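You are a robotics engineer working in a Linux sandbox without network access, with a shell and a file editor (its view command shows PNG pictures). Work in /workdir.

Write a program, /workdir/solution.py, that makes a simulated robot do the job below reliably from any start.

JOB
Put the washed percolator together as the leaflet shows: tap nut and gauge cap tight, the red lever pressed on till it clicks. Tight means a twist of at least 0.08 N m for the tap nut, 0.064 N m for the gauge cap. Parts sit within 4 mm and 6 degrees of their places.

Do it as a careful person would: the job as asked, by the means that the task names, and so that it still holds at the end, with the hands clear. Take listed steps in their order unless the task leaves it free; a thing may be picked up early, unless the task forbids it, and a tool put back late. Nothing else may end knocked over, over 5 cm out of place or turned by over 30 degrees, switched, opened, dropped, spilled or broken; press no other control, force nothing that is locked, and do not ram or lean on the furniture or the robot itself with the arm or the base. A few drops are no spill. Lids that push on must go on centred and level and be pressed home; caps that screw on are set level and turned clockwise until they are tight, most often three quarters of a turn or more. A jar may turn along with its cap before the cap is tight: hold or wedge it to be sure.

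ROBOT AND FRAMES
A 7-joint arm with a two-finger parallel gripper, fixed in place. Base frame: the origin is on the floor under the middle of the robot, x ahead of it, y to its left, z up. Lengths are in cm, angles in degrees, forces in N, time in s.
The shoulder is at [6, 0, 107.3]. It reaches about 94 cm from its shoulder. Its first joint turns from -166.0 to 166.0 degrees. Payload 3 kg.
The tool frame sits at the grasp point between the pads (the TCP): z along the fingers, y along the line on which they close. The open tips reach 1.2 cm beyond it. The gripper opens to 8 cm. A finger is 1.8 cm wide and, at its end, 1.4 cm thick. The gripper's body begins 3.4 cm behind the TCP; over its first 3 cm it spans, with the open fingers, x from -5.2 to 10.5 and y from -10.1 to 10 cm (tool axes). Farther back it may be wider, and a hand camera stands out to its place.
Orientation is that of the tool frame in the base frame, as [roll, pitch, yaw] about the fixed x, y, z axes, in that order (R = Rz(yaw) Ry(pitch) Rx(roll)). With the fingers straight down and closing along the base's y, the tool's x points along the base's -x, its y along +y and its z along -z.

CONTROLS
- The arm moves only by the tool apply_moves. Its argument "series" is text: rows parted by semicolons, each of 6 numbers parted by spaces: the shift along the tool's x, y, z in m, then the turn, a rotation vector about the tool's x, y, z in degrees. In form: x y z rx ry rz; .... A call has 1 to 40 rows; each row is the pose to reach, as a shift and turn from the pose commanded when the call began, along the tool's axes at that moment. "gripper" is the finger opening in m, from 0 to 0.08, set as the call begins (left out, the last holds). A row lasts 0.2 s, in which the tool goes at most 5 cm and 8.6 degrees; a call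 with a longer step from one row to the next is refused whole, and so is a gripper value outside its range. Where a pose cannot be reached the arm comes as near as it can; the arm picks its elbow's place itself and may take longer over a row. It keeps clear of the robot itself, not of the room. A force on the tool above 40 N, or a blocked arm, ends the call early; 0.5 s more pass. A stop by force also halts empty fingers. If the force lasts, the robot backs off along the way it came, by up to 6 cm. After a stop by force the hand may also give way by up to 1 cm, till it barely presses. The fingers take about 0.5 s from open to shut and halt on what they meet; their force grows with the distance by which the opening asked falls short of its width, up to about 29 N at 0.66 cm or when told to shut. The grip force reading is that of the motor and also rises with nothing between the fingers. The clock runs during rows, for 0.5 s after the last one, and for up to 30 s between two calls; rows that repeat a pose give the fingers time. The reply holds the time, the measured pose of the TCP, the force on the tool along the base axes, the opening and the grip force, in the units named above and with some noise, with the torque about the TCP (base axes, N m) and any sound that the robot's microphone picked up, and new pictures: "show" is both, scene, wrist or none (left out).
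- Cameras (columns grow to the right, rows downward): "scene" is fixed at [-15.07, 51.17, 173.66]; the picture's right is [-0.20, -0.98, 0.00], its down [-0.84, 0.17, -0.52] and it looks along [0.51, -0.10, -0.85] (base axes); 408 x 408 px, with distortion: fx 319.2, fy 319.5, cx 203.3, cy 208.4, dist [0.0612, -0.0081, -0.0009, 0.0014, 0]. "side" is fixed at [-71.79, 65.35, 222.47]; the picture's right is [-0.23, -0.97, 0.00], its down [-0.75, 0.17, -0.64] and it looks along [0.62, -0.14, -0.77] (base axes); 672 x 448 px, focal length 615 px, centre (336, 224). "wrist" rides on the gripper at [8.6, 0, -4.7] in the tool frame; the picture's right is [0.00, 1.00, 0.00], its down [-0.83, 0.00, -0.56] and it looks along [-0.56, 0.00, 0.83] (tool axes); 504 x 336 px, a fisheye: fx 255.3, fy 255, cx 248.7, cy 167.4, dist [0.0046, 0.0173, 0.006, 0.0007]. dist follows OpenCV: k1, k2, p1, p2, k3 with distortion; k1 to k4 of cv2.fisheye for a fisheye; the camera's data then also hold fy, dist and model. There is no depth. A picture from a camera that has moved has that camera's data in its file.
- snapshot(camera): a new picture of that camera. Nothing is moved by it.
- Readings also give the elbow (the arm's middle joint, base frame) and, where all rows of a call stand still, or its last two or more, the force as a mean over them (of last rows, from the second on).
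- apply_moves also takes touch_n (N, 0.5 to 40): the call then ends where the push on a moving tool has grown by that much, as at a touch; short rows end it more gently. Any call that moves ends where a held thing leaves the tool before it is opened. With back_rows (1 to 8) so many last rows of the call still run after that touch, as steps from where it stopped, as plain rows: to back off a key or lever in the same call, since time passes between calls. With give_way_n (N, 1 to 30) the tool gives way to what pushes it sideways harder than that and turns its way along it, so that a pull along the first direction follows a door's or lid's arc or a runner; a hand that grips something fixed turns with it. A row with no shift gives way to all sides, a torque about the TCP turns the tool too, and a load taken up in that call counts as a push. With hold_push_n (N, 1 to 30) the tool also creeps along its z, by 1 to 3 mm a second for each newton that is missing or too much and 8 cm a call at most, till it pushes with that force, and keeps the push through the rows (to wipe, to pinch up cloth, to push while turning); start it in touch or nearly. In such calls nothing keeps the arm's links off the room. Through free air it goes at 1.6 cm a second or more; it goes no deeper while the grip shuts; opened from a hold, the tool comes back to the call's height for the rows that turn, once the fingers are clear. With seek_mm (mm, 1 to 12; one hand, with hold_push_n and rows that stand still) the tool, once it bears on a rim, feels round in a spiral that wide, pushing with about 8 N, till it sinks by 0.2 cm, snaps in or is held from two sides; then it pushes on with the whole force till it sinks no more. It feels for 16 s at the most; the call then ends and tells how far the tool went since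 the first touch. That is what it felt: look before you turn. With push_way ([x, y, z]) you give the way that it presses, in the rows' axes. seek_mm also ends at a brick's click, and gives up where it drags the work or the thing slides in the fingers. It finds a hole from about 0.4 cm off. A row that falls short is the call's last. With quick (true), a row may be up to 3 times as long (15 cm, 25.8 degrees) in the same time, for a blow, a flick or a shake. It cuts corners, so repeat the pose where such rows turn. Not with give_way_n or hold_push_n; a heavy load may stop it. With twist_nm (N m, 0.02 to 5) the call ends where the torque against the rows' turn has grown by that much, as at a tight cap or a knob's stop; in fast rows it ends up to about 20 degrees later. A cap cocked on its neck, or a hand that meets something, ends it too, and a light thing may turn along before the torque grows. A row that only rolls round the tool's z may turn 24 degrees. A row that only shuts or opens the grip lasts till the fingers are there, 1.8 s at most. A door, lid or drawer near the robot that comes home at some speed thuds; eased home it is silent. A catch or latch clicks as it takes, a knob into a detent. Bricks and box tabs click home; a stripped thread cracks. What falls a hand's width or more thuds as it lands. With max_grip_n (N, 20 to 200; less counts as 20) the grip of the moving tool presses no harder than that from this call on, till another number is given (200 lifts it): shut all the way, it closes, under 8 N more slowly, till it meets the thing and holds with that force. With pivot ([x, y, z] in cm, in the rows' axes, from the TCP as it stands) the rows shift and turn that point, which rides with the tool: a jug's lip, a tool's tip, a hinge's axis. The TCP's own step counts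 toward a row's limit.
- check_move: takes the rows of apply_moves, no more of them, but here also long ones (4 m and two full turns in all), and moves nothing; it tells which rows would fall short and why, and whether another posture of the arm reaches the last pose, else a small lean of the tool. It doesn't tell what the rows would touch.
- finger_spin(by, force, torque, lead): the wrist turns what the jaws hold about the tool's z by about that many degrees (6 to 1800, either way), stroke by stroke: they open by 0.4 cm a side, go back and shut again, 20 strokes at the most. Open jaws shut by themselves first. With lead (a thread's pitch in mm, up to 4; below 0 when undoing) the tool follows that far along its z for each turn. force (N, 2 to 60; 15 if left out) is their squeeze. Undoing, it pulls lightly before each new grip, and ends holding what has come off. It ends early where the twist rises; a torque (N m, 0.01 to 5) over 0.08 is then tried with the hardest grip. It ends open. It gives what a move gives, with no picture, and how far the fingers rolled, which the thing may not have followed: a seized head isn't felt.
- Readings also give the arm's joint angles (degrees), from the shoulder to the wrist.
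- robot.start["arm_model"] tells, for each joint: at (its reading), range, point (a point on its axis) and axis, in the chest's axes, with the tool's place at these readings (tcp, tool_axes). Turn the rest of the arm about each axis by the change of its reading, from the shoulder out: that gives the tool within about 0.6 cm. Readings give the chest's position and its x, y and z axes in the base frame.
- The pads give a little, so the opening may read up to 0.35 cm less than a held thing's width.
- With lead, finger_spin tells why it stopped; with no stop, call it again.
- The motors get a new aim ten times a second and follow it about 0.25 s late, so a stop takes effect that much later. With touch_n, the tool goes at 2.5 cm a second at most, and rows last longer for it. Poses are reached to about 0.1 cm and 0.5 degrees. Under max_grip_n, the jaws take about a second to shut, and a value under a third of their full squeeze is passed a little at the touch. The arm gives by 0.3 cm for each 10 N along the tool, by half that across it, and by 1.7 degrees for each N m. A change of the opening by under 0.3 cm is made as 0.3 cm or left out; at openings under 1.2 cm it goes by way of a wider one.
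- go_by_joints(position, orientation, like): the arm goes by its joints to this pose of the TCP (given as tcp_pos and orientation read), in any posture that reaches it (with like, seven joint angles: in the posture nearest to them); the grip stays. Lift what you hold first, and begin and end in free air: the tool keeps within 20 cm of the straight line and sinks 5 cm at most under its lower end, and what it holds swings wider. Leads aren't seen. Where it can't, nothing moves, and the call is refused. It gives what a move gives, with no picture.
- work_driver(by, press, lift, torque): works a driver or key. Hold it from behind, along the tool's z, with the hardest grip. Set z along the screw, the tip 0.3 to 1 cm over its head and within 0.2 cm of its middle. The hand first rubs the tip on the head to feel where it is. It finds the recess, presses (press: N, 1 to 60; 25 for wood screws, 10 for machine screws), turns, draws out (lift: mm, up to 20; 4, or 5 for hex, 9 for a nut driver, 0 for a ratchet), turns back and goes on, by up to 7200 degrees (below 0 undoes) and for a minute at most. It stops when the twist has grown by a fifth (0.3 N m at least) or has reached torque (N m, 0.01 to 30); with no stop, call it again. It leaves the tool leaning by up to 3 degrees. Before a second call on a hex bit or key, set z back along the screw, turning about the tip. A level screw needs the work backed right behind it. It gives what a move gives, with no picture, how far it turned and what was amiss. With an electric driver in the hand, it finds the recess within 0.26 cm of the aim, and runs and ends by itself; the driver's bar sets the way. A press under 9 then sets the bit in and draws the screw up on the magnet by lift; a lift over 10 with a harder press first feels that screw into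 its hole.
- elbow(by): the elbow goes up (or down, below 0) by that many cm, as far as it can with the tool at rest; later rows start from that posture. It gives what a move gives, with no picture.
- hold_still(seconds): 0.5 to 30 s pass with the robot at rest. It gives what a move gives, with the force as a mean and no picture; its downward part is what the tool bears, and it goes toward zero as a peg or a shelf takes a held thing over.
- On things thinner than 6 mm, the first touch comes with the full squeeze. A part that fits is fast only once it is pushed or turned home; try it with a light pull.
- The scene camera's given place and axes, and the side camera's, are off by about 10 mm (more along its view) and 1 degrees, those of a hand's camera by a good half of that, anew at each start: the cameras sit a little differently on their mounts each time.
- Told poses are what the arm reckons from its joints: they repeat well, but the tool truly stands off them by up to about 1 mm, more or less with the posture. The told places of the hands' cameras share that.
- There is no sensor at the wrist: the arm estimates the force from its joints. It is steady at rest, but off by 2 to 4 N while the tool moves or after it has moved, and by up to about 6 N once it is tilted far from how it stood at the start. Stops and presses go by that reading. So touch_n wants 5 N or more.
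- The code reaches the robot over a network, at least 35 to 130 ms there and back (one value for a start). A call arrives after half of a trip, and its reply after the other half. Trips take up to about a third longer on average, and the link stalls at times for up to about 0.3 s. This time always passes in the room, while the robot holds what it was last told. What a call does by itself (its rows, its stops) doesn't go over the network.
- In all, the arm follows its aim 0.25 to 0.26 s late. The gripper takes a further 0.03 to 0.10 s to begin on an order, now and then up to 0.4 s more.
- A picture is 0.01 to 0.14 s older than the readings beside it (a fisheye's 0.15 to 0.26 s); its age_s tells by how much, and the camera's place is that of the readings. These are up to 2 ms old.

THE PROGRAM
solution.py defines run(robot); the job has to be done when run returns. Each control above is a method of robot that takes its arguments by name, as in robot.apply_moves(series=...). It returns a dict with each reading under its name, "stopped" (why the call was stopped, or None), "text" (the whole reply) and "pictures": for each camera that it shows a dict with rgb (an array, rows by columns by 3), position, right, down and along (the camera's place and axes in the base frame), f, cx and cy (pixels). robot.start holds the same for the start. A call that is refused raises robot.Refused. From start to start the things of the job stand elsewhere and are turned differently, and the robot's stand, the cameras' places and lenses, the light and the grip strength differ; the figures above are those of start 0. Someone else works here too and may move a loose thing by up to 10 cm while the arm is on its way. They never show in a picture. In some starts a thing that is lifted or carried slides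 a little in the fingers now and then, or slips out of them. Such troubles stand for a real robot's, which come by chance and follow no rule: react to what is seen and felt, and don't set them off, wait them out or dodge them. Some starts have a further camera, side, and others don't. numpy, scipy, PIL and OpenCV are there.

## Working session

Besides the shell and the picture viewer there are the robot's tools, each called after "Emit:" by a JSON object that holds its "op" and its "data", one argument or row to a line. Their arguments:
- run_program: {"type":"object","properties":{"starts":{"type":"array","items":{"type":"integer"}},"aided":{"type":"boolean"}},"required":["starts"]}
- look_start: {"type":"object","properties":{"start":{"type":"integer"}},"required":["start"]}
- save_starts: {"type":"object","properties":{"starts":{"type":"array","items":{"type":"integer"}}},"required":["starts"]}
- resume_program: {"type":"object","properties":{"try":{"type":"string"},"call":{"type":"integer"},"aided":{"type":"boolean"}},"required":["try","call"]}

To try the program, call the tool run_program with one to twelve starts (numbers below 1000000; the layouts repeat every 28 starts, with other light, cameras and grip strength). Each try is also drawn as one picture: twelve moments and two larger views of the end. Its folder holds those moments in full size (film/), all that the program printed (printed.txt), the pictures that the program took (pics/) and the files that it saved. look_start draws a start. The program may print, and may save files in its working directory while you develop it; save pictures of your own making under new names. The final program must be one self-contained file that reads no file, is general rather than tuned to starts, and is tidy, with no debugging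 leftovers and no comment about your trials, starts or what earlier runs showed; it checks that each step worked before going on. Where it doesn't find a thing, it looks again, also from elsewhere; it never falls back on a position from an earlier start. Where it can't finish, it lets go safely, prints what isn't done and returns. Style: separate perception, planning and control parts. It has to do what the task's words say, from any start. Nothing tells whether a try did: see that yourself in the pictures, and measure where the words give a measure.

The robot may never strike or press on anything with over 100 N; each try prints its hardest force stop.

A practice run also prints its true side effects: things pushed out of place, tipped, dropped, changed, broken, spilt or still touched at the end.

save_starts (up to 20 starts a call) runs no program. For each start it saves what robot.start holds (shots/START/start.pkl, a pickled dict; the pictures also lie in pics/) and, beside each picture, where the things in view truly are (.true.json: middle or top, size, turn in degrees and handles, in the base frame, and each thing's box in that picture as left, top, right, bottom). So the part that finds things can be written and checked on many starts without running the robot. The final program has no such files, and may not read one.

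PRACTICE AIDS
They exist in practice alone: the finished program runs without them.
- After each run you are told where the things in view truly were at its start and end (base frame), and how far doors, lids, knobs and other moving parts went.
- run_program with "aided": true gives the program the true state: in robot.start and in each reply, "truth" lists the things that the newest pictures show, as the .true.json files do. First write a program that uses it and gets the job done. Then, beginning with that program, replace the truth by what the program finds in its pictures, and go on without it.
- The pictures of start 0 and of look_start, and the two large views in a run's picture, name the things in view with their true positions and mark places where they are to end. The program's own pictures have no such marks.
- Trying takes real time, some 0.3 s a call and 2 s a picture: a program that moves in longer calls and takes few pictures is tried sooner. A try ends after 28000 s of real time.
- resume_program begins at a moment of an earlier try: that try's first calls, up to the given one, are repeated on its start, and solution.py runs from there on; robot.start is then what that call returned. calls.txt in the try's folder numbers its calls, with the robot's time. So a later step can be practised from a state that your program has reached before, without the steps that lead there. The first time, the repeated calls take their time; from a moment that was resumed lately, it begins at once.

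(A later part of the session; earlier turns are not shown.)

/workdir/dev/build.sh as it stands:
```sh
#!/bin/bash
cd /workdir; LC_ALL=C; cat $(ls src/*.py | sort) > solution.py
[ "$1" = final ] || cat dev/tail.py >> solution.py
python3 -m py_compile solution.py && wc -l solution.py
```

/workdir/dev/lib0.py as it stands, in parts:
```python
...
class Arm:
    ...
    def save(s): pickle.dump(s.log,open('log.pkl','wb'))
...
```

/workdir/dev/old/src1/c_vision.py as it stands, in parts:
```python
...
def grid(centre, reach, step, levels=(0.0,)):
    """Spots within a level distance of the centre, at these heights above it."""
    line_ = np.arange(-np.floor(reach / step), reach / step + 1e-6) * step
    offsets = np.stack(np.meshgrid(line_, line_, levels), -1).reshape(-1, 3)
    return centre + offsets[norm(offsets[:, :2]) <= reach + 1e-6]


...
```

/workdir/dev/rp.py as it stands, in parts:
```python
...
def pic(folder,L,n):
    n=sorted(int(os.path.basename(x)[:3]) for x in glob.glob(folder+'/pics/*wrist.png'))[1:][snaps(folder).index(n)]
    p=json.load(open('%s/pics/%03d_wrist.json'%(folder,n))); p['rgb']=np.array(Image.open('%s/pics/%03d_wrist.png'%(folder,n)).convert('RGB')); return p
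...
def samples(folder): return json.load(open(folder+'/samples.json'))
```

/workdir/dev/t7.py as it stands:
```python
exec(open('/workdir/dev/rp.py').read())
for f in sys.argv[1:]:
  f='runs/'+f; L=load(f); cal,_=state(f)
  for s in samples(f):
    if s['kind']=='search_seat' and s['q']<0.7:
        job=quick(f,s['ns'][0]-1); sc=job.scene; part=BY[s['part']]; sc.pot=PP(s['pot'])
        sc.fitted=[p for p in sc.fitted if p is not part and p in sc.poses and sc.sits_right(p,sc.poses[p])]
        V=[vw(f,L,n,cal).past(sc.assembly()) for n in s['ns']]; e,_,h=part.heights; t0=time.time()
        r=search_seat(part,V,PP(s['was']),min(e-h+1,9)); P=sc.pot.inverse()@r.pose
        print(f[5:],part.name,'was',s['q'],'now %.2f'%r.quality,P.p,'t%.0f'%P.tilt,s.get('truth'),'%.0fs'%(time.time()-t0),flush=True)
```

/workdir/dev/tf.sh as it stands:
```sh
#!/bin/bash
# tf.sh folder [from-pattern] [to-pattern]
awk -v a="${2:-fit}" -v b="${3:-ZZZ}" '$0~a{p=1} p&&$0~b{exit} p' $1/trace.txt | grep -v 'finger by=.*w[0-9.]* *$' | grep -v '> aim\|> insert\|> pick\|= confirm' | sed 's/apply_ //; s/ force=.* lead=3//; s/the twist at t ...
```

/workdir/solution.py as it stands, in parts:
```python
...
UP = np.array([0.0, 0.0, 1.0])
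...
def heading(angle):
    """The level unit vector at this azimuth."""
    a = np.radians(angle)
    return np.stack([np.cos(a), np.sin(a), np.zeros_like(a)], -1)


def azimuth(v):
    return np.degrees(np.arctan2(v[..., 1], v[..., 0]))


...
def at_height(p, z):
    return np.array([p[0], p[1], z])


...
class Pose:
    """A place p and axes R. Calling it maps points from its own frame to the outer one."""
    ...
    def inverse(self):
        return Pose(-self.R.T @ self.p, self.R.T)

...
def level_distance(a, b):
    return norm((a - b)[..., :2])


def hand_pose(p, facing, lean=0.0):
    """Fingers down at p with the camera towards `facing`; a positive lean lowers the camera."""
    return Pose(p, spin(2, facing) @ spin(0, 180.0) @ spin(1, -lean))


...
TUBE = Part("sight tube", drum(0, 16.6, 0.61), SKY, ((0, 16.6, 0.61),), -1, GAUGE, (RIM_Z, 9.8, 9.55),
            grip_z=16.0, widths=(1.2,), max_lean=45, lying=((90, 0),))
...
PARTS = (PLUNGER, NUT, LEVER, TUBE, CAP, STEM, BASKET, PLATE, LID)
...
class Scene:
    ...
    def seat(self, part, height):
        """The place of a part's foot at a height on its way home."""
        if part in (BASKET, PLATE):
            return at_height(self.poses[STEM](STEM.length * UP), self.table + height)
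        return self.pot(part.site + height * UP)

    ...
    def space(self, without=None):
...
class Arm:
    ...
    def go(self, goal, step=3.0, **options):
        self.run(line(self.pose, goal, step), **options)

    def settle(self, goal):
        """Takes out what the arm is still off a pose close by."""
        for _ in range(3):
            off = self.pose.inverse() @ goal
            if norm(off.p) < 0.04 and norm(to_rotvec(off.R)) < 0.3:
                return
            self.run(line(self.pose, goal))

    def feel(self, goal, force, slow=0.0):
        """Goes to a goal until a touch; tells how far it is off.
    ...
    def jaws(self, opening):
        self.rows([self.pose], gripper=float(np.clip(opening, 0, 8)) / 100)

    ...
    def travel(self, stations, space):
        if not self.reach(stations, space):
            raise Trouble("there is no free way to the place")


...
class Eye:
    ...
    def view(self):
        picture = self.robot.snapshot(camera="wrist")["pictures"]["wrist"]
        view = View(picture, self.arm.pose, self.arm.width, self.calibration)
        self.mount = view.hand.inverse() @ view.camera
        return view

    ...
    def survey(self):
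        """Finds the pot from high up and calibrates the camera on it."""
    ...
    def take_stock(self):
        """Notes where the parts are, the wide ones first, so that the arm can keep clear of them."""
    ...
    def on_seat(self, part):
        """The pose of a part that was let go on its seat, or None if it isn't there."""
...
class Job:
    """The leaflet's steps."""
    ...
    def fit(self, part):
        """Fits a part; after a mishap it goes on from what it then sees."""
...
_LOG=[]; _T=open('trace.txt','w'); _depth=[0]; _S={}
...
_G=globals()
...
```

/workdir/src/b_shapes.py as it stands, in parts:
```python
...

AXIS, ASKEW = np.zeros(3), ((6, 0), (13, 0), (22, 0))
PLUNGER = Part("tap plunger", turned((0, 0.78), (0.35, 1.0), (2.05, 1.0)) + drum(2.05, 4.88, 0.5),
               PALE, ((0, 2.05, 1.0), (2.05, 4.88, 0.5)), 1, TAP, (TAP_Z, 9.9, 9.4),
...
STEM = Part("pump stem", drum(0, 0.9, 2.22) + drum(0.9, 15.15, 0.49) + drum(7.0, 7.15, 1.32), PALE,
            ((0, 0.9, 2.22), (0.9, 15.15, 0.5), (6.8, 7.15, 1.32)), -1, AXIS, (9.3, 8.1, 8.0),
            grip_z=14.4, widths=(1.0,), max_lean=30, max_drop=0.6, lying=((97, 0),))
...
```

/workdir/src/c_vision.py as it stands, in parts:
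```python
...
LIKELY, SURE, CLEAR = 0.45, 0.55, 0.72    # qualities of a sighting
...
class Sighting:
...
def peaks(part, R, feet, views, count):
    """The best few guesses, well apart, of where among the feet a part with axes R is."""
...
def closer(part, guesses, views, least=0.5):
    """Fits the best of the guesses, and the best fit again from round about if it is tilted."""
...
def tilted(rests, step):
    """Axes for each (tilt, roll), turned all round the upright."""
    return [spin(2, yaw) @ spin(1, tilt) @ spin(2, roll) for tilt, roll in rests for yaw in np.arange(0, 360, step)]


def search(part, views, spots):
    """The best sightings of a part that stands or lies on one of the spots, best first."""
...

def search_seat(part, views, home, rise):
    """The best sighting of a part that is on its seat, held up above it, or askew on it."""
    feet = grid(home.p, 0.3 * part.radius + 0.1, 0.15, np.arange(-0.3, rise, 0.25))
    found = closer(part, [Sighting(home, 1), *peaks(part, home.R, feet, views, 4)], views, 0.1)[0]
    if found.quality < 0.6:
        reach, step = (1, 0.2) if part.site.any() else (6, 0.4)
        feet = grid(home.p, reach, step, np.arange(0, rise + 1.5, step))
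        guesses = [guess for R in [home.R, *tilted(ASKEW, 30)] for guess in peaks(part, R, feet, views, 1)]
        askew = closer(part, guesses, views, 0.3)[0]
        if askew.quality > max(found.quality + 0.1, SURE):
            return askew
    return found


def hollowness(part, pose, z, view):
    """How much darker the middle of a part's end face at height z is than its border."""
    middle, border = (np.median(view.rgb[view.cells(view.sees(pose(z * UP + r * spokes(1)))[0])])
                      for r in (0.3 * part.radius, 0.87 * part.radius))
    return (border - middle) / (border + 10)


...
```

Emit:
{"op": "run_program", "data": {
  "starts": [44,26,47,28,29,31,32,33,34,35,38,55],
  "aided": true
}}

```text
start 44: the program ran to its end; ended at 984 s after 382 calls; force stops 0; side effects: none; picture: runs/025_start44/film.png
truly, at the start (base frame, cm): percolator middle [51.6, 33.9, 86.3], turned -45.0 degrees; tap plunger middle [7.6, 53.2, 76.4], turned -178.0 degrees; sight tube middle [58.7, 10.6, 83.1], turned -45.0 degrees; pump stem middle [85.6, 42.1, 81.6], turned 99.0 degrees; filter basket middle [73.4, 21.1, 77.3], turned -45.0 degrees; spreader plate middle [70.1, 2.7, 75.8], turned -45.0 degrees; percolator lid middle [32.7, 57.5, 77.4], turned -45.0 degrees; tap nut middle [15.3, 52.1, 75.7], turned -28.0 degrees; tap lever middle [25.0, 46.7, 75.8], turned 57.0 degrees; gauge cap middle [26.9, 37.2, 76.3], turned -146.0 degrees; blue parts tray middle [29.3, 54.1, 74.5], turned -45.0 degrees
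truly, at the end (base frame, cm): percolator middle [51.6, 33.7, 86.3], turned -44.0 degrees; tap plunger middle [42.4, 24.3, 85.8], turned -162.0 degrees; sight tube middle [54.8, 23.3, 91.9], turned 2.0 degrees; pump stem middle [54.6, 36.9, 89.6], turned -88.0 degrees; filter basket middle [54.6, 36.8, 91.7], turned 1.0 degrees; spreader plate middle [54.6, 36.8, 95.2], turned 1.0 degrees; percolator lid middle [54.5, 36.8, 100.4], turned 31.0 degrees; tap nut middle [42.4, 24.3, 86.1], turned 13.0 degrees; tap lever middle [42.4, 24.3, 89.4], turned -43.0 degrees; gauge cap middle [54.8, 23.3, 99.2], turned 136.0 degrees
The percolator is put together.

start 26: the program ran to its end; ended at 1911 s after 542 calls; force stops 0; side effects: none; picture: runs/025_start26/film.png
truly, at the start (base frame, cm): percolator middle [48.0, 44.5, 86.3], turned -45.0 degrees; tap plunger middle [16.4, 54.4, 77.2], turned 142.0 degrees; sight tube middle [54.6, 21.2, 83.1], turned -48.0 degrees; pump stem middle [81.7, 35.0, 81.6], turned -48.0 degrees; filter basket middle [69.8, 30.9, 77.3], turned -48.0 degrees; spreader plate middle [65.6, 12.7, 75.8], turned -48.0 degrees; percolator lid middle [29.6, 68.8, 77.4], turned -48.0 degrees; tap nut middle [19.1, 58.3, 75.7], turned -47.0 degrees; tap lever middle [18.8, 46.9, 75.0], turned 150.0 degrees; gauge cap middle [24.2, 50.9, 76.3], turned -48.0 degrees
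truly, at the end (base frame, cm): percolator middle [48.0, 44.3, 86.3], turned -45.0 degrees; tap plunger middle [38.7, 35.0, 85.8], turned 173.0 degrees; sight tube middle [51.0, 33.9, 91.9], turned -18.0 degrees; pump stem middle [48.9, 51.5, 89.2], turned -4.0 degrees; filter basket middle [69.8, 30.9, 77.3], turned -48.0 degrees; spreader plate middle [65.6, 12.7, 75.8], turned -48.0 degrees; percolator lid middle [29.6, 68.8, 77.4], turned -48.0 degrees; tap nut middle [38.7, 35.0, 86.1], turned 20.0 degrees; tap lever middle [38.7, 35.0, 89.4], turned -45.0 degrees; gauge cap middle [51.1, 33.8, 99.2], turned -32.0 degrees; blue parts tray middle [26.1, 65.6, 74.5], turned -48.0 degrees
pump stem: a part slipped out of the fingers
pump stem: the pump stem was not found
pump stem: the pump stem was not found
pump stem: the pump stem was not found
pump stem: the pump stem was not found
pump stem: the pump stem was not found
pump stem: the pump stem was not found
Stopped: the pump stem could not be fitted. Not done: pump stem, filter basket, spreader plate, percolator lid

start 47: the program ran to its end; ended at 1193 s after 465 calls; force stops 0; side effects: none; picture: runs/025_start47/film.png
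truly, at the start (base frame, cm): percolator middle [70.5, -7.5, 86.3], turned -90.0 degrees; tap plunger middle [55.1, 41.2, 75.0], turned -20.0 degrees; sight tube middle [62.8, -30.9, 83.1], turned -98.0 degrees; pump stem middle [83.6, -48.8, 82.4], turned -118.0 degrees; filter basket middle [80.0, -36.3, 77.3], turned -98.0 degrees; spreader plate middle [63.4, -44.8, 75.8], turned -98.0 degrees; percolator lid middle [75.3, 26.1, 77.5], turned 67.0 degrees; tap nut middle [55.8, 28.6, 75.7], turned 7.0 degrees; tap lever middle [50.5, 13.6, 74.9], turned -153.0 degrees; gauge cap middle [58.5, 22.0, 76.3], turned 44.0 degrees; blue parts tray middle [69.0, 22.5, 74.5], turned -90.0 degrees
truly, at the end (base frame, cm): percolator middle [70.3, -7.7, 86.3], turned -90.0 degrees; tap plunger middle [57.2, -7.7, 85.8], turned -42.0 degrees; sight tube middle [65.1, -17.2, 91.9], turned -67.0 degrees; pump stem middle [74.6, -7.6, 89.6], turned 26.0 degrees; filter basket middle [74.5, -7.7, 91.7], turned -38.0 degrees; spreader plate middle [74.5, -7.6, 95.2], turned -53.0 degrees; percolator lid middle [74.5, -7.6, 100.4], turned 38.0 degrees; tap nut middle [57.1, -7.7, 86.1], turned 75.0 degrees; tap lever middle [57.2, -7.7, 89.4], turned -89.0 degrees; gauge cap middle [65.0, -17.2, 99.2], turned -2.0 degrees
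tap nut: the fingers met something on the way to it
pump stem: a part slipped out of the fingers
The percolator is put together.

start 28: the program ran to its end; ended at 2027 s after 602 calls; force stops 0; side effects: none; picture: runs/025_start28/film.png
truly, at the start (base frame, cm): percolator middle [48.0, 37.4, 86.3], turned -45.0 degrees; tap plunger middle [5.5, 53.4, 77.2], turned -120.0 degrees; sight tube middle [55.0, 12.6, 83.1], turned -44.0 degrees; pump stem middle [88.4, 32.8, 81.6], turned 115.0 degrees; filter basket middle [69.5, 23.3, 77.3], turned -44.0 degrees; spreader plate middle [66.6, 4.9, 75.8], turned -44.0 degrees; percolator lid middle [26.9, 60.1, 77.4], turned -40.0 degrees; tap nut middle [12.2, 52.9, 75.7], turned -81.0 degrees; tap lever middle [20.3, 47.2, 75.8], turned 4.0 degrees; gauge cap middle [23.3, 44.1, 76.3], turned -27.0 degrees; teal parts tray middle [68.0, 13.9, 75.9], turned -44.0 degrees
truly, at the end (base frame, cm): percolator middle [48.0, 37.3, 86.3], turned -45.0 degrees; tap plunger middle [38.6, 28.0, 85.8], turned -106.0 degrees; sight tube middle [51.0, 26.8, 91.9], turned 4.0 degrees; pump stem middle [55.1, 38.8, 89.0], turned 93.0 degrees; filter basket middle [69.5, 23.3, 77.3], turned -44.0 degrees; spreader plate middle [66.6, 4.9, 75.8], turned -44.0 degrees; percolator lid middle [26.9, 60.1, 77.4], turned -40.0 degrees; tap nut middle [38.6, 28.0, 86.1], turned 3.0 degrees; tap lever middle [38.6, 28.0, 89.4], turned -45.0 degrees; gauge cap middle [51.0, 26.8, 99.2], turned -55.0 degrees; percolator leaflet middle [40.3, 82.4, 87.3], turned -42.0 degrees; blue parts tray middle [23.8, 56.5, 74.5], turned -40.0 degrees; yellow t-shirt middle [77.8, 66.1, 77.8], its own corners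 (two of the hem, then the upper outer ends) [[84.6, 71.3, 74.2], [79.5, 63.8, 74.1], [69.5, 71.9, 74.1], [87.2, 64.9, 74.2]], the middle of its top edge [67.3, 64.1, 74.1], 17% lying open
sight tube: a part slipped out of the fingers
pump stem: a part slipped out of the fingers
pump stem: the pump stem was not found
pump stem: the pump stem was not found
pump stem: the pump stem was not found
pump stem: the pump stem was not found
pump stem: the pump stem was not found
pump stem: the pump stem was not found
Stopped: the pump stem could not be fitted. Not done: pump stem, filter basket, spreader plate, percolator lid

start 29: the program ran to its end; ended at 860 s after 312 calls; force stops 0; side effects: none; picture: runs/025_start29/film.png
truly, at the start (base frame, cm): percolator middle [48.0, 37.4, 86.3], turned -45.0 degrees; tap plunger middle [9.5, 50.1, 77.2], turned -18.0 degrees; sight tube middle [54.4, 13.4, 83.1], turned -43.0 degrees; pump stem middle [85.6, 34.4, 81.6], turned -139.0 degrees; filter basket middle [68.7, 24.4, 77.3], turned -43.0 degrees; spreader plate middle [66.1, 5.9, 75.8], turned -43.0 degrees; percolator lid middle [27.1, 60.4, 77.4], turned -40.0 degrees; tap nut middle [14.1, 50.4, 75.7], turned -40.0 degrees; tap lever middle [19.4, 46.0, 77.1], turned -40.0 degrees; gauge cap middle [25.2, 42.8, 76.3], turned 89.0 degrees; blue parts tray middle [24.1, 56.7, 74.5], turned -40.0 degrees
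truly, at the end (base frame, cm): percolator middle [48.1, 37.0, 86.3], turned -45.0 degrees; tap plunger middle [38.9, 27.7, 85.8], turned 18.0 degrees; sight tube middle [51.2, 26.6, 91.9], turned 0.0 degrees; pump stem middle [51.2, 40.1, 89.6], turned 176.0 degrees; filter basket middle [51.1, 40.1, 91.7], turned -13.0 degrees; spreader plate middle [51.1, 40.1, 95.2], turned 17.0 degrees; percolator lid middle [51.2, 40.2, 100.4], turned -54.0 degrees; tap nut middle [38.8, 27.7, 86.1], turned 45.0 degrees; tap lever middle [38.9, 27.7, 89.4], turned -40.0 degrees; gauge cap middle [51.2, 26.5, 99.2], turned 92.0 degrees
The percolator is put together.

start 31: the program ran to its end; ended at 969 s after 376 calls; force stops 0; side effects: none; picture: runs/025_start31/film.png
truly, at the start (base frame, cm): percolator middle [52.4, 2.1, 86.3], turned -90.0 degrees; tap plunger middle [36.7, 38.5, 76.4], turned -156.0 degrees; sight tube middle [45.4, -24.2, 83.1], turned -80.0 degrees; pump stem middle [67.8, -39.4, 82.4], turned 97.0 degrees; filter basket middle [63.4, -24.1, 77.3], turned -80.0 degrees; spreader plate middle [50.2, -37.3, 75.8], turned -80.0 degrees; percolator lid middle [58.0, 36.4, 77.5], turned 84.0 degrees; tap nut middle [42.3, 33.7, 75.7], turned -75.0 degrees; tap lever middle [35.5, 44.9, 74.9], turned -179.0 degrees; gauge cap middle [41.2, 24.7, 76.3], turned -171.0 degrees; teal parts tray middle [56.7, -30.9, 75.9], turned -80.0 degrees
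truly, at the end (base frame, cm): percolator middle [52.2, 1.9, 86.3], turned -90.0 degrees; tap plunger middle [39.0, 1.8, 85.8], turned -139.0 degrees; sight tube middle [47.1, -7.7, 91.9], turned -49.0 degrees; pump stem middle [56.4, 2.0, 89.6], turned -142.0 degrees; filter basket middle [56.5, 2.0, 91.7], turned -79.0 degrees; spreader plate middle [56.5, 2.0, 95.2], turned -4.0 degrees; percolator lid middle [56.5, 2.0, 100.4], turned 55.0 degrees; tap nut middle [39.0, 1.8, 86.1], turned 11.0 degrees; tap lever middle [39.0, 1.8, 89.4], turned 91.0 degrees; gauge cap middle [47.0, -7.7, 99.2], turned -106.0 degrees
The percolator is put together.

start 32: the program ran to its end; ended at 990 s after 355 calls; force stops 0; side effects: none; picture: runs/025_start32/film.png
truly, at the start (base frame, cm): percolator middle [44.5, 41.0, 86.3], turned -45.0 degrees; tap plunger middle [11.3, 48.0, 76.5], turned 149.0 degrees; sight tube middle [56.3, 15.2, 83.1], turned -35.0 degrees; pump stem middle [79.6, 22.6, 82.4], turned 67.0 degrees; filter basket middle [68.9, 28.1, 77.3], turned -35.0 degrees; spreader plate middle [69.0, 9.4, 75.8], turned -35.0 degrees; percolator lid middle [25.7, 64.6, 77.4], turned -45.0 degrees; tap nut middle [8.9, 58.1, 75.7], turned -42.0 degrees; tap lever middle [3.7, 63.7, 75.7], turned 135.0 degrees; gauge cap middle [19.1, 49.2, 76.3], turned 127.0 degrees; teal parts tray middle [69.0, 18.6, 75.9], turned -35.0 degrees
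truly, at the end (base frame, cm): percolator middle [44.5, 40.9, 86.3], turned -45.0 degrees; tap plunger middle [35.1, 31.6, 85.8], turned 179.0 degrees; sight tube middle [47.5, 30.5, 91.9], turned -6.0 degrees; pump stem middle [47.5, 43.9, 89.6], turned 98.0 degrees; filter basket middle [47.4, 43.9, 91.7], turned 27.0 degrees; spreader plate middle [47.5, 43.9, 95.2], turned 26.0 degrees; percolator lid middle [47.5, 44.0, 100.4], turned 15.0 degrees; tap nut middle [35.2, 31.6, 86.1], turned 43.0 degrees; tap lever middle [35.1, 31.6, 89.4], turned -45.0 degrees; gauge cap middle [47.6, 30.5, 99.2], turned 100.0 degrees
The percolator is put together.

start 33: the program ran to its end; ended at 1111 s after 382 calls; force stops 0; side effects: none; picture: runs/025_start33/film.png
truly, at the start (base frame, cm): percolator middle [47.2, 36.4, 86.3], turned -45.0 degrees; tap plunger middle [5.0, 54.1, 76.4], turned -35.0 degrees; sight tube middle [55.2, 14.1, 83.1], turned -45.0 degrees; pump stem middle [86.4, 32.1, 81.6], turned -42.0 degrees; filter basket middle [69.9, 24.6, 77.3], turned -45.0 degrees; spreader plate middle [66.6, 6.2, 75.8], turned -45.0 degrees; percolator lid middle [29.2, 61.0, 77.4], turned -45.0 degrees; tap nut middle [15.3, 52.3, 75.7], turned -45.0 degrees; tap lever middle [8.1, 58.3, 76.1], turned -45.0 degrees; gauge cap middle [26.4, 41.9, 76.3], turned -64.0 degrees
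truly, at the end (base frame, cm): percolator middle [47.1, 36.2, 86.3], turned -45.0 degrees; tap plunger middle [37.9, 26.8, 85.8], turned -50.0 degrees; sight tube middle [50.3, 25.9, 91.9], turned -30.0 degrees; pump stem middle [96.1, 30.1, 75.4], turned -109.0 degrees; filter basket middle [69.9, 24.6, 77.3], turned -45.0 degrees; spreader plate middle [66.6, 6.2, 75.8], turned -45.0 degrees; percolator lid middle [29.2, 61.0, 77.4], turned -45.0 degrees; tap nut middle [37.9, 26.9, 86.1], turned 40.0 degrees; tap lever middle [37.9, 26.8, 89.4], turned 135.0 degrees; gauge cap middle [50.3, 25.8, 99.2], turned -93.0 degrees; blue parts tray middle [25.8, 57.6, 74.5], turned -45.0 degrees
pump stem: a part slipped out of the fingers
pump stem: there is no way to take it
pump stem: there is no way to take it
pump stem: there is no way to take it
pump stem: there is no way to take it
pump stem: there is no way to take it
pump stem: there is no way to take it
Stopped: the pump stem could not be fitted. Not done: pump stem, filter basket, spreader plate, percolator lid

start 34: the program ran to its end; ended at 1053 s after 406 calls; force stops 0; side effects: none; picture: runs/025_start34/film.png
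truly, at the start (base frame, cm): percolator middle [40.7, 37.3, 86.3], turned -43.0 degrees; tap plunger middle [2.7, 56.0, 77.2], turned -37.0 degrees; sight tube middle [48.1, 14.1, 83.1], turned -45.0 degrees; pump stem middle [68.4, 37.7, 81.6], turned -116.0 degrees; filter basket middle [62.8, 24.6, 77.3], turned -45.0 degrees; spreader plate middle [59.5, 6.2, 75.8], turned -45.0 degrees; percolator lid middle [20.4, 62.6, 77.4], turned -37.0 degrees; tap nut middle [5.9, 50.6, 75.7], turned -108.0 degrees; tap lever middle [13.3, 45.5, 75.8], turned 106.0 degrees; gauge cap middle [13.0, 36.5, 75.5], turned 138.0 degrees; blue parts tray middle [17.5, 58.8, 74.5], turned -37.0 degrees
truly, at the end (base frame, cm): percolator middle [40.7, 37.1, 86.3], turned -43.0 degrees; tap plunger middle [31.7, 27.4, 85.8], turned -20.0 degrees; sight tube middle [44.2, 26.8, 91.9], turned -43.0 degrees; pump stem middle [43.6, 40.4, 89.6], turned -83.0 degrees; filter basket middle [43.6, 40.4, 91.7], turned -28.0 degrees; spreader plate middle [43.5, 40.4, 95.2], turned 2.0 degrees; percolator lid middle [43.5, 40.4, 100.4], turned -65.0 degrees; tap nut middle [31.8, 27.5, 86.1], turned -21.0 degrees; tap lever middle [31.7, 27.4, 89.4], turned -43.0 degrees; gauge cap middle [44.2, 26.8, 99.2], turned 152.0 degrees
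The percolator is put together.

start 35: the program ran to its end; ended at 960 s after 357 calls; force stops 0; side effects: none; picture: runs/025_start35/film.png
truly, at the start (base frame, cm): percolator middle [44.5, 33.9, 86.3], turned -45.0 degrees; tap plunger middle [5.1, 47.2, 76.4], turned 10.0 degrees; sight tube middle [53.8, 11.4, 83.1], turned -45.0 degrees; pump stem middle [79.2, 10.0, 82.4], turned 71.0 degrees; filter basket middle [68.4, 21.9, 77.3], turned -45.0 degrees; spreader plate middle [65.3, 3.5, 75.8], turned -45.0 degrees; percolator lid middle [22.1, 60.4, 77.4], turned 41.0 degrees; tap nut middle [8.1, 53.3, 75.7], turned -55.0 degrees; tap lever middle [11.1, 46.8, 75.7], turned 1.0 degrees; gauge cap middle [15.7, 42.3, 76.3], turned -55.0 degrees; teal parts tray middle [66.9, 12.5, 75.9], turned -45.0 degrees
truly, at the end (base frame, cm): percolator middle [44.5, 33.7, 86.3], turned -45.0 degrees; tap plunger middle [35.2, 24.4, 85.8], turned 27.0 degrees; sight tube middle [47.6, 23.3, 91.9], turned -15.0 degrees; pump stem middle [47.5, 36.8, 89.6], turned 162.0 degrees; filter basket middle [47.5, 36.8, 91.7], turned -29.0 degrees; spreader plate middle [47.4, 36.8, 95.2], turned 1.0 degrees; percolator lid middle [47.5, 36.8, 100.4], turned 12.0 degrees; tap nut middle [35.2, 24.5, 86.1], turned 29.0 degrees; tap lever middle [35.2, 24.4, 89.4], turned -45.0 degrees; gauge cap middle [47.5, 23.3, 99.2], turned -97.0 degrees
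The percolator is put together.

start 38: the program ran to its end; ended at 876 s after 336 calls; force stops 0; side effects: none; picture: runs/025_start38/film.png
truly, at the start (base frame, cm): percolator middle [51.6, 48.0, 86.3], turned -45.0 degrees; tap plunger middle [25.2, 48.0, 76.4], turned 159.0 degrees; sight tube middle [62.5, 24.2, 83.1], turned -38.0 degrees; pump stem middle [90.7, 29.1, 82.4], turned -123.0 degrees; filter basket middle [75.8, 36.5, 77.3], turned -38.0 degrees; spreader plate middle [74.9, 17.8, 75.8], turned -38.0 degrees; percolator lid middle [33.0, 72.5, 77.4], turned -44.0 degrees; tap nut middle [14.2, 67.7, 75.7], turned -3.0 degrees; tap lever middle [23.9, 61.9, 75.8], turned 174.0 degrees; gauge cap middle [28.8, 54.3, 76.3], turned -44.0 degrees
truly, at the end (base frame, cm): percolator middle [51.5, 48.0, 86.3], turned -45.0 degrees; tap plunger middle [42.2, 38.7, 85.8], turned -154.0 degrees; sight tube middle [54.6, 37.6, 91.9], turned 7.0 degrees; pump stem middle [54.5, 51.1, 89.6], turned -138.0 degrees; filter basket middle [54.5, 51.1, 91.7], turned 7.0 degrees; spreader plate middle [54.5, 51.1, 95.2], turned 7.0 degrees; percolator lid middle [54.4, 51.1, 100.4], turned -59.0 degrees; tap nut middle [42.2, 38.7, 86.1], turned 81.0 degrees; tap lever middle [42.2, 38.7, 89.4], turned -46.0 degrees; gauge cap middle [54.5, 37.6, 99.2], turned 32.0 degrees
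The percolator is put together.

start 55: the program ran to its end; ended at 881 s after 344 calls; force stops 0; side effects: none; picture: runs/025_start55/film.png
truly, at the start (base frame, cm): percolator middle [48.0, 44.5, 86.3], turned -45.0 degrees; tap plunger middle [17.8, 48.2, 76.4], turned 56.0 degrees; sight tube middle [55.6, 20.4, 83.1], turned -46.0 degrees; pump stem middle [78.5, 49.3, 81.6], turned -20.0 degrees; filter basket middle [70.5, 30.6, 77.3], turned -46.0 degrees; spreader plate middle [66.9, 12.3, 75.8], turned -46.0 degrees; percolator lid middle [29.8, 69.3, 77.4], turned -41.0 degrees; tap nut middle [15.3, 59.4, 75.7], turned -45.0 degrees; tap lever middle [18.9, 54.6, 75.8], turned 140.0 degrees; gauge cap middle [23.1, 51.2, 76.3], turned 58.0 degrees; blue parts tray middle [25.8, 64.7, 74.5], turned -45.0 degrees
truly, at the end (base frame, cm): percolator middle [48.0, 44.4, 86.3], turned -45.0 degrees; tap plunger middle [38.6, 35.1, 85.8], turned 120.0 degrees; sight tube middle [51.0, 34.0, 91.9], turned 58.0 degrees; pump stem middle [51.1, 47.4, 89.6], turned -65.0 degrees; filter basket middle [51.1, 47.4, 91.7], turned -16.0 degrees; spreader plate middle [51.0, 47.5, 95.2], turned 29.0 degrees; percolator lid middle [51.0, 47.4, 100.4], turned 18.0 degrees; tap nut middle [38.6, 35.1, 86.1], turned 39.0 degrees; tap lever middle [38.6, 35.1, 89.4], turned -45.0 degrees; gauge cap middle [51.0, 33.9, 99.2], turned 29.0 degrees
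The percolator is put together.
```

```bash
cd /workdir && for s in 26 28 33; do dev/tf.sh runs/025_start$s 'fit pump' | grep 'left\|search\|held\|plan_t' | head -9 | cut -c1-140; echo; done; python3 - <<'EOF'
exec(open('/workdir/dev/rp.py').read())
ims=[]
for f in('runs/025_start26','runs/025_start28'):
    s=[s for s in samples(f) if s['kind']=='search_seat' and s['part']=='pump stem'][0]; print(s['ns'],s['truth'])
    ims.append(np.hstack([pic(f,None,n)['rgb'] for n in s['ns']]))
Image.fromarray(np.vstack(ims)).save('view/a.png')
EOF
```

```text
= search pump stem 2v q0.71 [-13.01 30.34 0.03] t0.1 y135 truth [-13.0 30.3] z0.0 t0
= plan_transfer 1.5 [-13.00 30.33 14.43] t170.0 y150 0.7 [0.00 0.00 22.50] t170.0 y135
= sight_held q0.73 [2.84 0.03 15.83] lean -9.8 side 0.0 was [2.53 0.00 14.17] lean -9.8 side 0.0 dz0.03 t0/0
= sight_held q0.62 [2.85 0.08 15.81] lean -9.9 side -0.1 was [2.84 0.03 15.83] lean -9.8 side 0.0 dz-0.00 t0/0
#266 736s [-0.15 0.12 25.83] F [1 1 -2] w0.00 stopped in row 9: the held thing left the tool; the commanded pose is 
= search_seat pump stem 2v q0.33 [-0.29 -0.73 8.77] t0.7 y-0 truth [-1.4 -4.5] z7.3 t38
= search pump stem 2v q0.07 [-2.73 -15.32 0.77] t0.2 y135 truth [-1.4 -4.5] z7.3 t38
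= search pump stem 2v q0.36 [14.90 35.35 3.92] t110.5 y-47 truth [-1.4 -4.5] z7.3 t38
= search pump stem 2v q0.17 [27.78 -5.99 3.03] t96.4 y-91 truth [-1.4 -4.5] z7.3 t38

= search pump stem 2v q0.56 [-21.12 31.75 -0.02] t0.2 y135 truth [-21.2 31.6] z0.0 t0
= plan_transfer 5.9 [-21.15 31.70 14.38] t150.0 y165 2.4 [0.00 0.00 23.10] t150.0 y150
= sight_held q0.76 [-7.14 -0.01 12.51] lean 30.0 side 0.1 was [-7.12 -0.00 12.55] lean 29.9 side 0.0 dz-0.02 t0/0
= sight_held q0.77 [-7.12 0.01 12.47] lean 30.0 side 0.1 was [-7.14 -0.01 12.51] lean 30.0 side 0.1 dz0.06 t0/0
#300 800s [0.01 -0.00 27.62] F [-1 0 0] w0.00 stopped in row 7: the held thing left the tool; the commanded pose is  heard: thud
= search_seat pump stem 2v q0.30 [-0.09 0.50 8.43] t1.5 y0 truth [-1.9 3.9] z7.4 t42
= search pump stem 2v q0.20 [-2.22 -8.38 1.13] t88.6 y-109 truth [-1.9 3.9] z7.4 t42
= search pump stem 2v q0.36 [18.77 34.60 2.26] t93.3 y7 truth [-1.9 3.9] z7.4 t42
= search pump stem 2v q0.25 [26.93 8.91 4.28] t102.8 y-0 truth [-1.9 3.9] z7.4 t42

= search pump stem 2v q0.67 [-20.30 31.06 0.01] t0.2 y134 truth [-20.2 30.9] z0.0 t0
= plan_transfer 3.8 [-20.30 31.10 14.41] t158.1 y150 1.2 [-0.00 0.00 22.50] t158.0 y165
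= sight_held q0.74 [-5.47 0.01 13.32] lean 22.4 side 0.0 was [-5.45 0.00 13.36] lean 22.3 side 0.0 dz0.00 t0/0
#268 776s [-17.46 29.87 27.89] F [-0 2 -2] w0.00 stopped in row 5: the held thing left the tool; the commanded pose is 
= search pump stem 2v q0.54 [-21.14 33.18 2.35] t96.2 y126 truth [-25.6 39.3] z-2.5 t97
= search pump stem 2v q0.52 [-21.49 33.14 2.20] t96.5 y126 truth [-25.6 39.3] z-2.5 t97
= search pump stem 2v q0.51 [-21.29 33.24 1.93] t95.6 y126 truth [-25.6 39.3] z-2.5 t97
= search pump stem 2v q0.55 [-21.29 33.29 2.34] t97.1 y127 truth [-25.6 39.3] z-2.5 t97
= search pump stem 2v q0.23 [28.95 -9.61 0.61] t0.7 y134 truth [-25.6 39.3] z-2.5 t97

[269, 271] [[48.9, 51.5, 89.2], [81.3, 97.1], 38]
[303, 305] [[55.1, 38.8, 89.0], [81.4, 96.6], 42]
```

View /workdir/view/a.png

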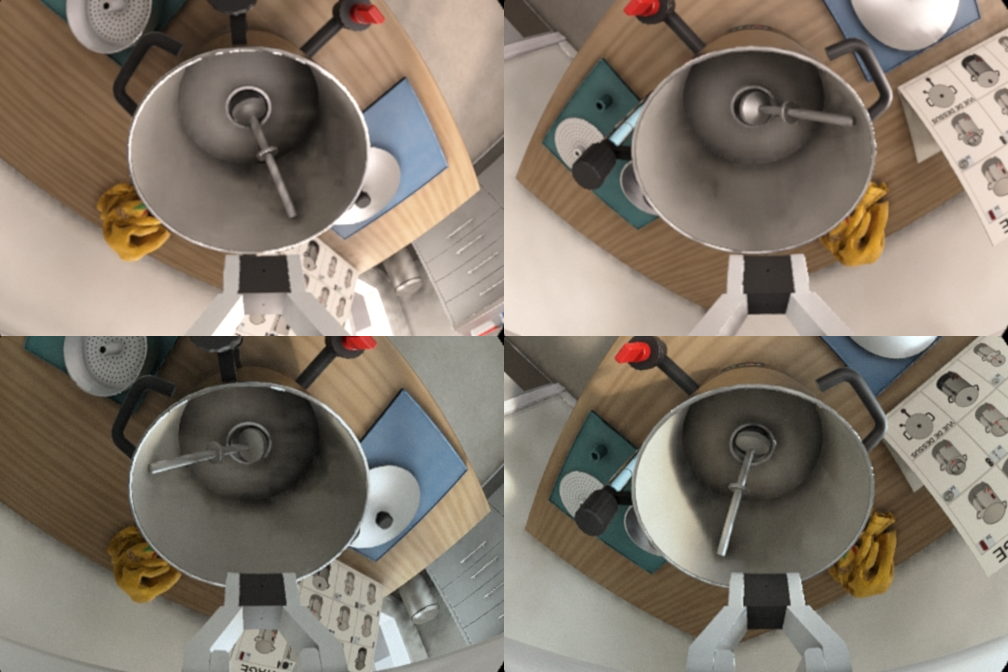

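```bash
cd /workdir && python3 - <<'EOF'
import glob,re,collections,numpy as np
S=collections.defaultdict(list); N=collections.Counter(); O=collections.defaultdict(list)
for f in sorted(glob.glob('/workdir/runs/0[12]*/trace.txt')):
    if int(f.split('/')[3][:3])<18: continue
    part=None; lean=0
    for l in open(f):
        m=re.search(r'> pick (\w+ \w+)',l)
        if m: part=m.group(1); N[part]+=1; first=True; lean=None
        m=re.search(r'sight_held q\S+ \[(\S+) (\S+) (\S+)\] lean (\S+) side \S+ was \[(\S+) (\S+) (\S+)\] lean (\S+)',l)
        if m:
            v=list(map(float,m.groups())); d=np.hypot(v[0]-v[4],v[2]-v[6]); lean=round(v[3])
            if d>0.2 and (abs(v[3]-v[7])<0.6 or abs(v[2]-v[6])>.2): S[part].append('%.1f%s'%(d,'a' if first else 'b'))
            first=False
        if 'left the tool' in l and l.strip()[0]=='#': O[part].append('%s:L%s'%(f.split('/')[3][1:].replace('_start','/'),lean))
for p in N: print(p,N[p],'slides',' '.join(S[p]),'| out',' '.join(O[p]))
EOF
```

```text
tap plunger 57 slides 1.3b | out 
tap nut 54 slides 0.2a 0.2a | out 
tap lever 146 slides 0.6a 0.4a 0.7b 0.4a 0.5a 0.9a 0.3a 3.9a 0.3a 0.4a 0.3a 0.4a | out 21/10:L-39 22/15:LNone 23/15:L91
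sight tube 56 slides  | out 25/28:LNone
gauge cap 55 slides 0.2b | out 
pump stem 55 slides 2.0b 1.7a 0.2a | out 19/19:LNone 20/8:L22 23/12:LNone 23/18:L22 25/26:L-10 25/28:L30 25/33:L22 25/47:LNone
filter basket 42 slides 0.4b | out 
spreader plate 51 slides 0.4b | out 18/14:L0 21/10:LNone 23/17:LNone 23/17:L0 23/18:L0 23/21:LNone 23/25:L0
percolator lid 43 slides 1.3b | out 18/0:L0 20/22:L0
```

```bash
cd /workdir && python3 - <<'EOF'
p='src/c_vision.py'; s=open(p).read()
old=s[s.index('def search_seat'):s.index('def hollowness')]
new='''def search_seat(part, views, home, rise):
    """The best sighting of a part that is on its seat, held up above it, or askew on it."""
    feet = grid(home.p, 0.3 * part.radius + 0.1, 0.15, np.arange(-0.3, rise, 0.25))
    found = closer(part, [Sighting(home, 1), *peaks(part, home.R, feet, views, 4)], views, 0.1)[0]
    if found.quality < 0.6:
        reach, step = (1, 0.2) if part.site.any() else (6, 0.4)
        feet = grid(home.p, reach, step, np.arange(0, rise + 1.5, step))
        guesses = [guess for R in [home.R, *tilted(ASKEW, 30)] for guess in peaks(part, R, feet, views, 1)]
        if part is STEM:
            feet = grid(home.p, 1.2, 0.3, (1.1, 1.4, 1.7))
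            guesses += [guess for R in tilted(ON_THE_WALL, 5) for guess in peaks(part, R, feet, views, 1)]
        askew = closer(part, guesses, views, 0.3)[0]
        if askew.quality > max(found.quality + 0.1, SURE):
            return askew
    return found


'''
s=s.replace(old,new); open(p,'w').write(s)
p='src/b_shapes.py'; s=open(p).read()
s=s.replace("AXIS, ASKEW = np.zeros(3), ((6, 0), (13, 0), (22, 0))\n","AXIS = np.zeros(3)\nASKEW, ON_THE_WALL = ((6, 0), (13, 0), (22, 0)), ((35, 0), (39, 0), (43, 0))\n")
open(p,'w').write(s)
EOF
grep -n 'RIM_Z =\|RIM_Z,' src/b_shapes.py | head -3; (timeout 550 python3 dev/t7.py 025_start26 > /tmp/a.txt 2>&1 & timeout 550 python3 dev/t7.py 025_start28 > /tmp/b.txt 2>&1; wait); cat /tmp/a.txt /tmp/b.txt | grep stem | cut -c1-170
```

```text
90:TABLE_Z, TRAY_FLOOR, TRAY_LIP, RIM_Z, TAP_Z = 74.0, 0.8, 1.1, 24.6, 12.2
97:                + (drum(22.3, RIM_Z, 1.04) + ring(RIM_Z, 0.64, sunk=0.16)).moved(Pose(GAUGE)))
168:TUBE = Part("sight tube", drum(0, 16.6, 0.61), SKY, ((0, 16.6, 0.61),), -1, GAUGE, (RIM_Z, 9.8, 9.55),
025_start26 pump stem was 0.325 now 0.64 [-0.08  0.08  9.26] t40 [[48.9, 51.5, 89.2], [81.3, 97.1], 38] 9s
025_start26 pump stem was 0.316 now 0.59 [-0.17 -0.01  9.21] t37 [[48.9, 51.5, 89.2], [81.3, 97.1], 38] 9s
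025_start26 pump stem was 0.332 now 0.62 [-0.07  0.07  9.39] t39 [[48.9, 51.5, 89.2], [81.3, 97.1], 38] 10s
025_start26 pump stem was 0.34 now 0.63 [-0.05  0.06  9.33] t39 [[48.9, 51.5, 89.2], [81.3, 97.1], 38] 8s
025_start26 pump stem was 0.321 now 0.61 [-0.36 -0.16  8.85] t35 [[48.9, 51.5, 89.2], [81.3, 97.1], 38] 9s
025_start26 pump stem was 0.336 now 0.60 [-0.11  0.03  9.26] t38 [[48.9, 51.5, 89.2], [81.3, 97.1], 38] 9s
025_start28 pump stem was 0.302 now 0.73 [ 0.39 -0.58  9.32] t42 [[55.1, 38.8, 89.0], [81.4, 96.6], 42] 11s
025_start28 pump stem was 0.289 now 0.72 [ 0.4  -0.57  9.38] t42 [[55.1, 38.8, 89.0], [81.4, 96.6], 42] 10s
025_start28 pump stem was 0.287 now 0.70 [ 0.38 -0.59  9.41] t42 [[55.1, 38.8, 89.0], [81.4, 96.6], 42] 10s
025_start28 pump stem was 0.278 now 0.71 [ 0.4  -0.6   9.38] t42 [[55.1, 38.8, 89.0], [81.4, 96.6], 42] 9s
025_start28 pump stem was 0.305 now 0.75 [ 0.37 -0.6   9.39] t42 [[55.1, 38.8, 89.0], [81.4, 96.6], 42] 9s
025_start28 pump stem was 0.283 now 0.75 [ 0.37 -0.58  9.36] t42 [[55.1, 38.8, 89.0], [81.4, 96.6], 42] 9s
```

```bash
cd /workdir && cat > dev/resume.py <<'EOF'

# ---------------------------------------------------------------- dev: go on from a resumed state
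def _prepare(s,n,last):
    sc=s.scene; s.arm.jaws(3); s.eye.survey(); allp=PARTS
    for p in allp[:n]: sc.poses[p]=Pose(sc.seat(p,p.heights[2]),sc.pot.R); sc.fitted.append(p)
    _G['PARTS']=tuple(allp[n+1:])
    if TUBE not in sc.poses and TUBE not in PARTS: sc.poses[TUBE]=Pose([0,0,0])
    try: s.eye.take_stock()
    finally: _G['PARTS']=allp
    if TUBE is allp[n]: del sc.poses[TUBE]
    sc.last_seen[allp[n]]=sc.pot(np.array(last,float))
def _asm(s):
    _prepare(s,N_FITTED,LAST)
    for p in PARTS[N_FITTED:N_END]: s.fit(p)
Job.assemble=_asm
EOF
dev/build.sh; cat dev/resume.py >> solution.py; cat >> solution.py <<'EOF'
def _asm(s):
    _prepare(s,5,(0,0,25)); sc,arm=s.scene,s.arm
    pose=s.eye.on_seat(STEM); way=azimuth(pose(STEM.length*UP)-sc.pot.p); print('top',sc.pot.inverse()(pose(STEM.length*UP)))
    def H(r,z,lean): return hand_pose(at_height(sc.pot.p+r*heading(way),sc.table+z),way+180,lean)
    def rep(tag):
        v=s.eye.view(); t=_S['robot'].truth
        print(tag,'r %.2f z %.2f w %.2f'%(level_distance(arm.pose.p,sc.pot.p),arm.pose.p[2]-sc.table,arm.width),_LOG[-2][2]['contact_force'],t['percolator']['centre'],t['pump stem']['centre'],t['pump stem']['tilt'])
    arm.jaws(1.9); arm.travel([H(7.5,27,0),H(7.5,22,0)],sc.space(without=STEM))
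    for lean in (0,7):
        arm.go(H(7.5,23,lean)); arm.settle(H(7.5,23,lean)); arm.feel(H(7.5,19.5,lean),6,slow=4); rep('down %d'%lean); z=arm.pose.p[2]-sc.table+0.15
        for r in (7.5,8.0,8.3,8.6):
            arm.go(H(r,z,lean),step=0.2); arm.settle(H(r,z,lean)); arm.jaws(0); rep('shut'); arm.jaws(1.9)
        arm.go(H(7.5,z+.3,lean),step=.3)
Job.assemble=_asm
EOF
```

```text
1836 solution.py
```

Emit:
{"op": "resume_program", "data": {
  "try": "025_start28",
  "call": 305,
  "aided": true
}}

```text
start 28: the program ran to its end; ended at 957 s after 77 calls; force stops 0; side effects: none; picture: runs/026_start28/film.png
truly, at the start (base frame, cm): percolator middle [48.0, 37.4, 86.3], turned -45.0 degrees; tap plunger middle [5.5, 53.4, 77.2], turned -120.0 degrees; sight tube middle [55.0, 12.6, 83.1], turned -44.0 degrees; pump stem middle [88.4, 32.8, 81.6], turned 115.0 degrees; filter basket middle [69.5, 23.3, 77.3], turned -44.0 degrees; spreader plate middle [66.6, 4.9, 75.8], turned -44.0 degrees; percolator lid middle [26.9, 60.1, 77.4], turned -40.0 degrees; tap nut middle [12.2, 52.9, 75.7], turned -81.0 degrees; tap lever middle [20.3, 47.2, 75.8], turned 4.0 degrees; gauge cap middle [23.3, 44.1, 76.3], turned -27.0 degrees; teal parts tray middle [68.0, 13.9, 75.9], turned -44.0 degrees
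truly, at the end (base frame, cm): percolator middle [48.0, 37.3, 86.3], turned -45.0 degrees; tap plunger middle [38.6, 28.0, 85.8], turned -106.0 degrees; sight tube middle [51.0, 26.8, 91.9], turned 4.0 degrees; pump stem middle [55.1, 38.8, 89.0], turned 93.0 degrees; filter basket middle [69.5, 23.3, 77.3], turned -44.0 degrees; spreader plate middle [66.6, 4.9, 75.8], turned -44.0 degrees; percolator lid middle [26.9, 60.1, 77.4], turned -40.0 degrees; tap nut middle [38.6, 28.0, 86.1], turned 3.0 degrees; tap lever middle [38.6, 28.0, 89.4], turned -45.0 degrees; gauge cap middle [51.0, 26.8, 99.2], turned -55.0 degrees
Stopped: the percolator was not found. Not done: tap plunger, tap nut, tap lever, sight tube, gauge cap, pump stem, filter basket, spreader plate, percolator lid
```

```bash
cd /workdir && grep 'calibrate .' runs/026_start28/trace.txt | cut -c1-100; grep -h 'calibrate [0-9]' runs/02[0-5]*/trace.txt | awk '{print $5}' | sort | uniq -c | tr '\n' ' '; python3 - <<'EOF'
for p in ('dev/resume.py','solution.py'):
    s=open(p).read()
    s=s.replace("""sc=s.scene; s.arm.jaws(3); s.eye.survey(); allp=PARTS
    for p in allp[:n]: sc.poses[p]=Pose(sc.seat(p,p.heights[2]),sc.pot.R); sc.fitted.append(p)
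""","""sc=s.scene; s.arm.jaws(3); allp=PARTS; sc.pot=Pose()
    for p in allp[:n]: sc.poses[p]=Pose(sc.seat(p,p.heights[2]),sc.pot.R); sc.fitted.append(p)
    s.eye.survey()
""")
    open(p,'w').write(s)
EOF
```

```text
= calibrate 8 views q0.47 [51.10 40.28 73.87] t0.0 y-134
= calibrate 8 views q0.49 [51.06 40.23 73.85] t0.0 y-135
= calibrate 8 views q0.47 [51.11 40.34 74.02] t0.0 y-135
= calibrate 7 views q0.42 [51.07 40.28 73.86] t0.0 y104
      4 q0.72       1 q0.75       3 q0.76       7 q0.77       7 q0.78       5 q0.79       4 q0.80       6 q0.81       1 q0.82       2 q0.83 
```

Emit:
{"op": "resume_program", "data": {
  "try": "025_start28",
  "call": 305,
  "aided": true
}}

```text
start 28: the program ran to its end; ended at 975 s after 94 calls; force stops 0; side effects: none; picture: runs/027_start28/film.png
truly, at the start (base frame, cm): percolator middle [48.0, 37.4, 86.3], turned -45.0 degrees; tap plunger middle [5.5, 53.4, 77.2], turned -120.0 degrees; sight tube middle [55.0, 12.6, 83.1], turned -44.0 degrees; pump stem middle [88.4, 32.8, 81.6], turned 115.0 degrees; filter basket middle [69.5, 23.3, 77.3], turned -44.0 degrees; spreader plate middle [66.6, 4.9, 75.8], turned -44.0 degrees; percolator lid middle [26.9, 60.1, 77.4], turned -40.0 degrees; tap nut middle [12.2, 52.9, 75.7], turned -81.0 degrees; tap lever middle [20.3, 47.2, 75.8], turned 4.0 degrees; gauge cap middle [23.3, 44.1, 76.3], turned -27.0 degrees; teal parts tray middle [68.0, 13.9, 75.9], turned -44.0 degrees
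truly, at the end (base frame, cm): percolator middle [48.3, 36.8, 86.3], turned -43.0 degrees; sight tube middle [51.7, 26.6, 91.9], turned 6.0 degrees; pump stem middle [54.8, 38.8, 88.5], turned 76.0 degrees; filter basket middle [69.5, 23.3, 77.3], turned -44.0 degrees; spreader plate middle [66.6, 4.9, 75.8], turned -44.0 degrees; percolator lid middle [26.9, 60.1, 77.4], turned -40.0 degrees; tap nut middle [39.3, 27.2, 86.1], turned 5.0 degrees; tap lever middle [39.3, 27.3, 89.4], turned -44.0 degrees; gauge cap middle [51.7, 26.5, 99.2], turned -53.0 degrees; teal parts tray middle [68.0, 13.9, 75.9], turned -44.0 degrees; yellow t-shirt middle [77.8, 66.1, 77.8], its own corners (two of the hem, then the upper outer ends) [[84.6, 71.3, 74.2], [79.5, 63.8, 74.1], [69.5, 71.9, 74.1], [87.2, 64.9, 74.2]], the middle of its top edge [67.3, 64.1, 74.1], 17% lying open; blue parts tray middle [23.8, 56.5, 74.5], turned -40.0 degrees
top [-3.94051968  8.59262016 20.58023625]
down 0 r 7.56 z 21.04 w 1.90 [0.5, 0.2, 0.1] [48.0, 37.3, 86.3] [55.1, 38.7, 89.0] 42
shut r 7.49 z 21.20 w 0.00 [0.6, -0.8, -1.1] [48.0, 37.3, 86.3] [54.9, 38.8, 88.8] 44
shut r 8.02 z 21.19 w 0.00 [1.0, -1.4, -1.8] [48.0, 37.3, 86.3] [54.5, 39.1, 88.5] 50
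shut r 8.46 z 21.06 w 0.00 [-4.8, 1.1, 0.2] [48.0, 37.3, 86.3] [54.6, 39.1, 88.5] 50
shut r 8.66 z 21.30 w 0.00 [-10.7, -1.4, -4.1] [48.2, 37.0, 86.3] [54.8, 39.0, 88.5] 50
down 7 r 7.52 z 21.20 w 1.90 [-0.9, -1.3, 1.2] [48.3, 36.8, 86.3] [54.8, 38.8, 88.5] 50
shut r 7.49 z 21.39 w 0.00 [-0.1, -1.3, -0.1] [48.3, 36.8, 86.3] [54.8, 38.8, 88.5] 50
shut r 8.03 z 21.38 w 0.00 [-0.7, -1.7, -1.4] [48.3, 36.8, 86.3] [54.8, 38.8, 88.5] 50
shut r 8.32 z 21.36 w 0.00 [-1.7, -0.9, -0.4] [48.3, 36.8, 86.3] [54.8, 38.8, 88.5] 50
shut r 8.60 z 21.37 w 0.00 [-1.7, 0.0, -0.5] [48.3, 36.8, 86.3] [54.8, 38.8, 88.5] 50
The percolator is put together.
```

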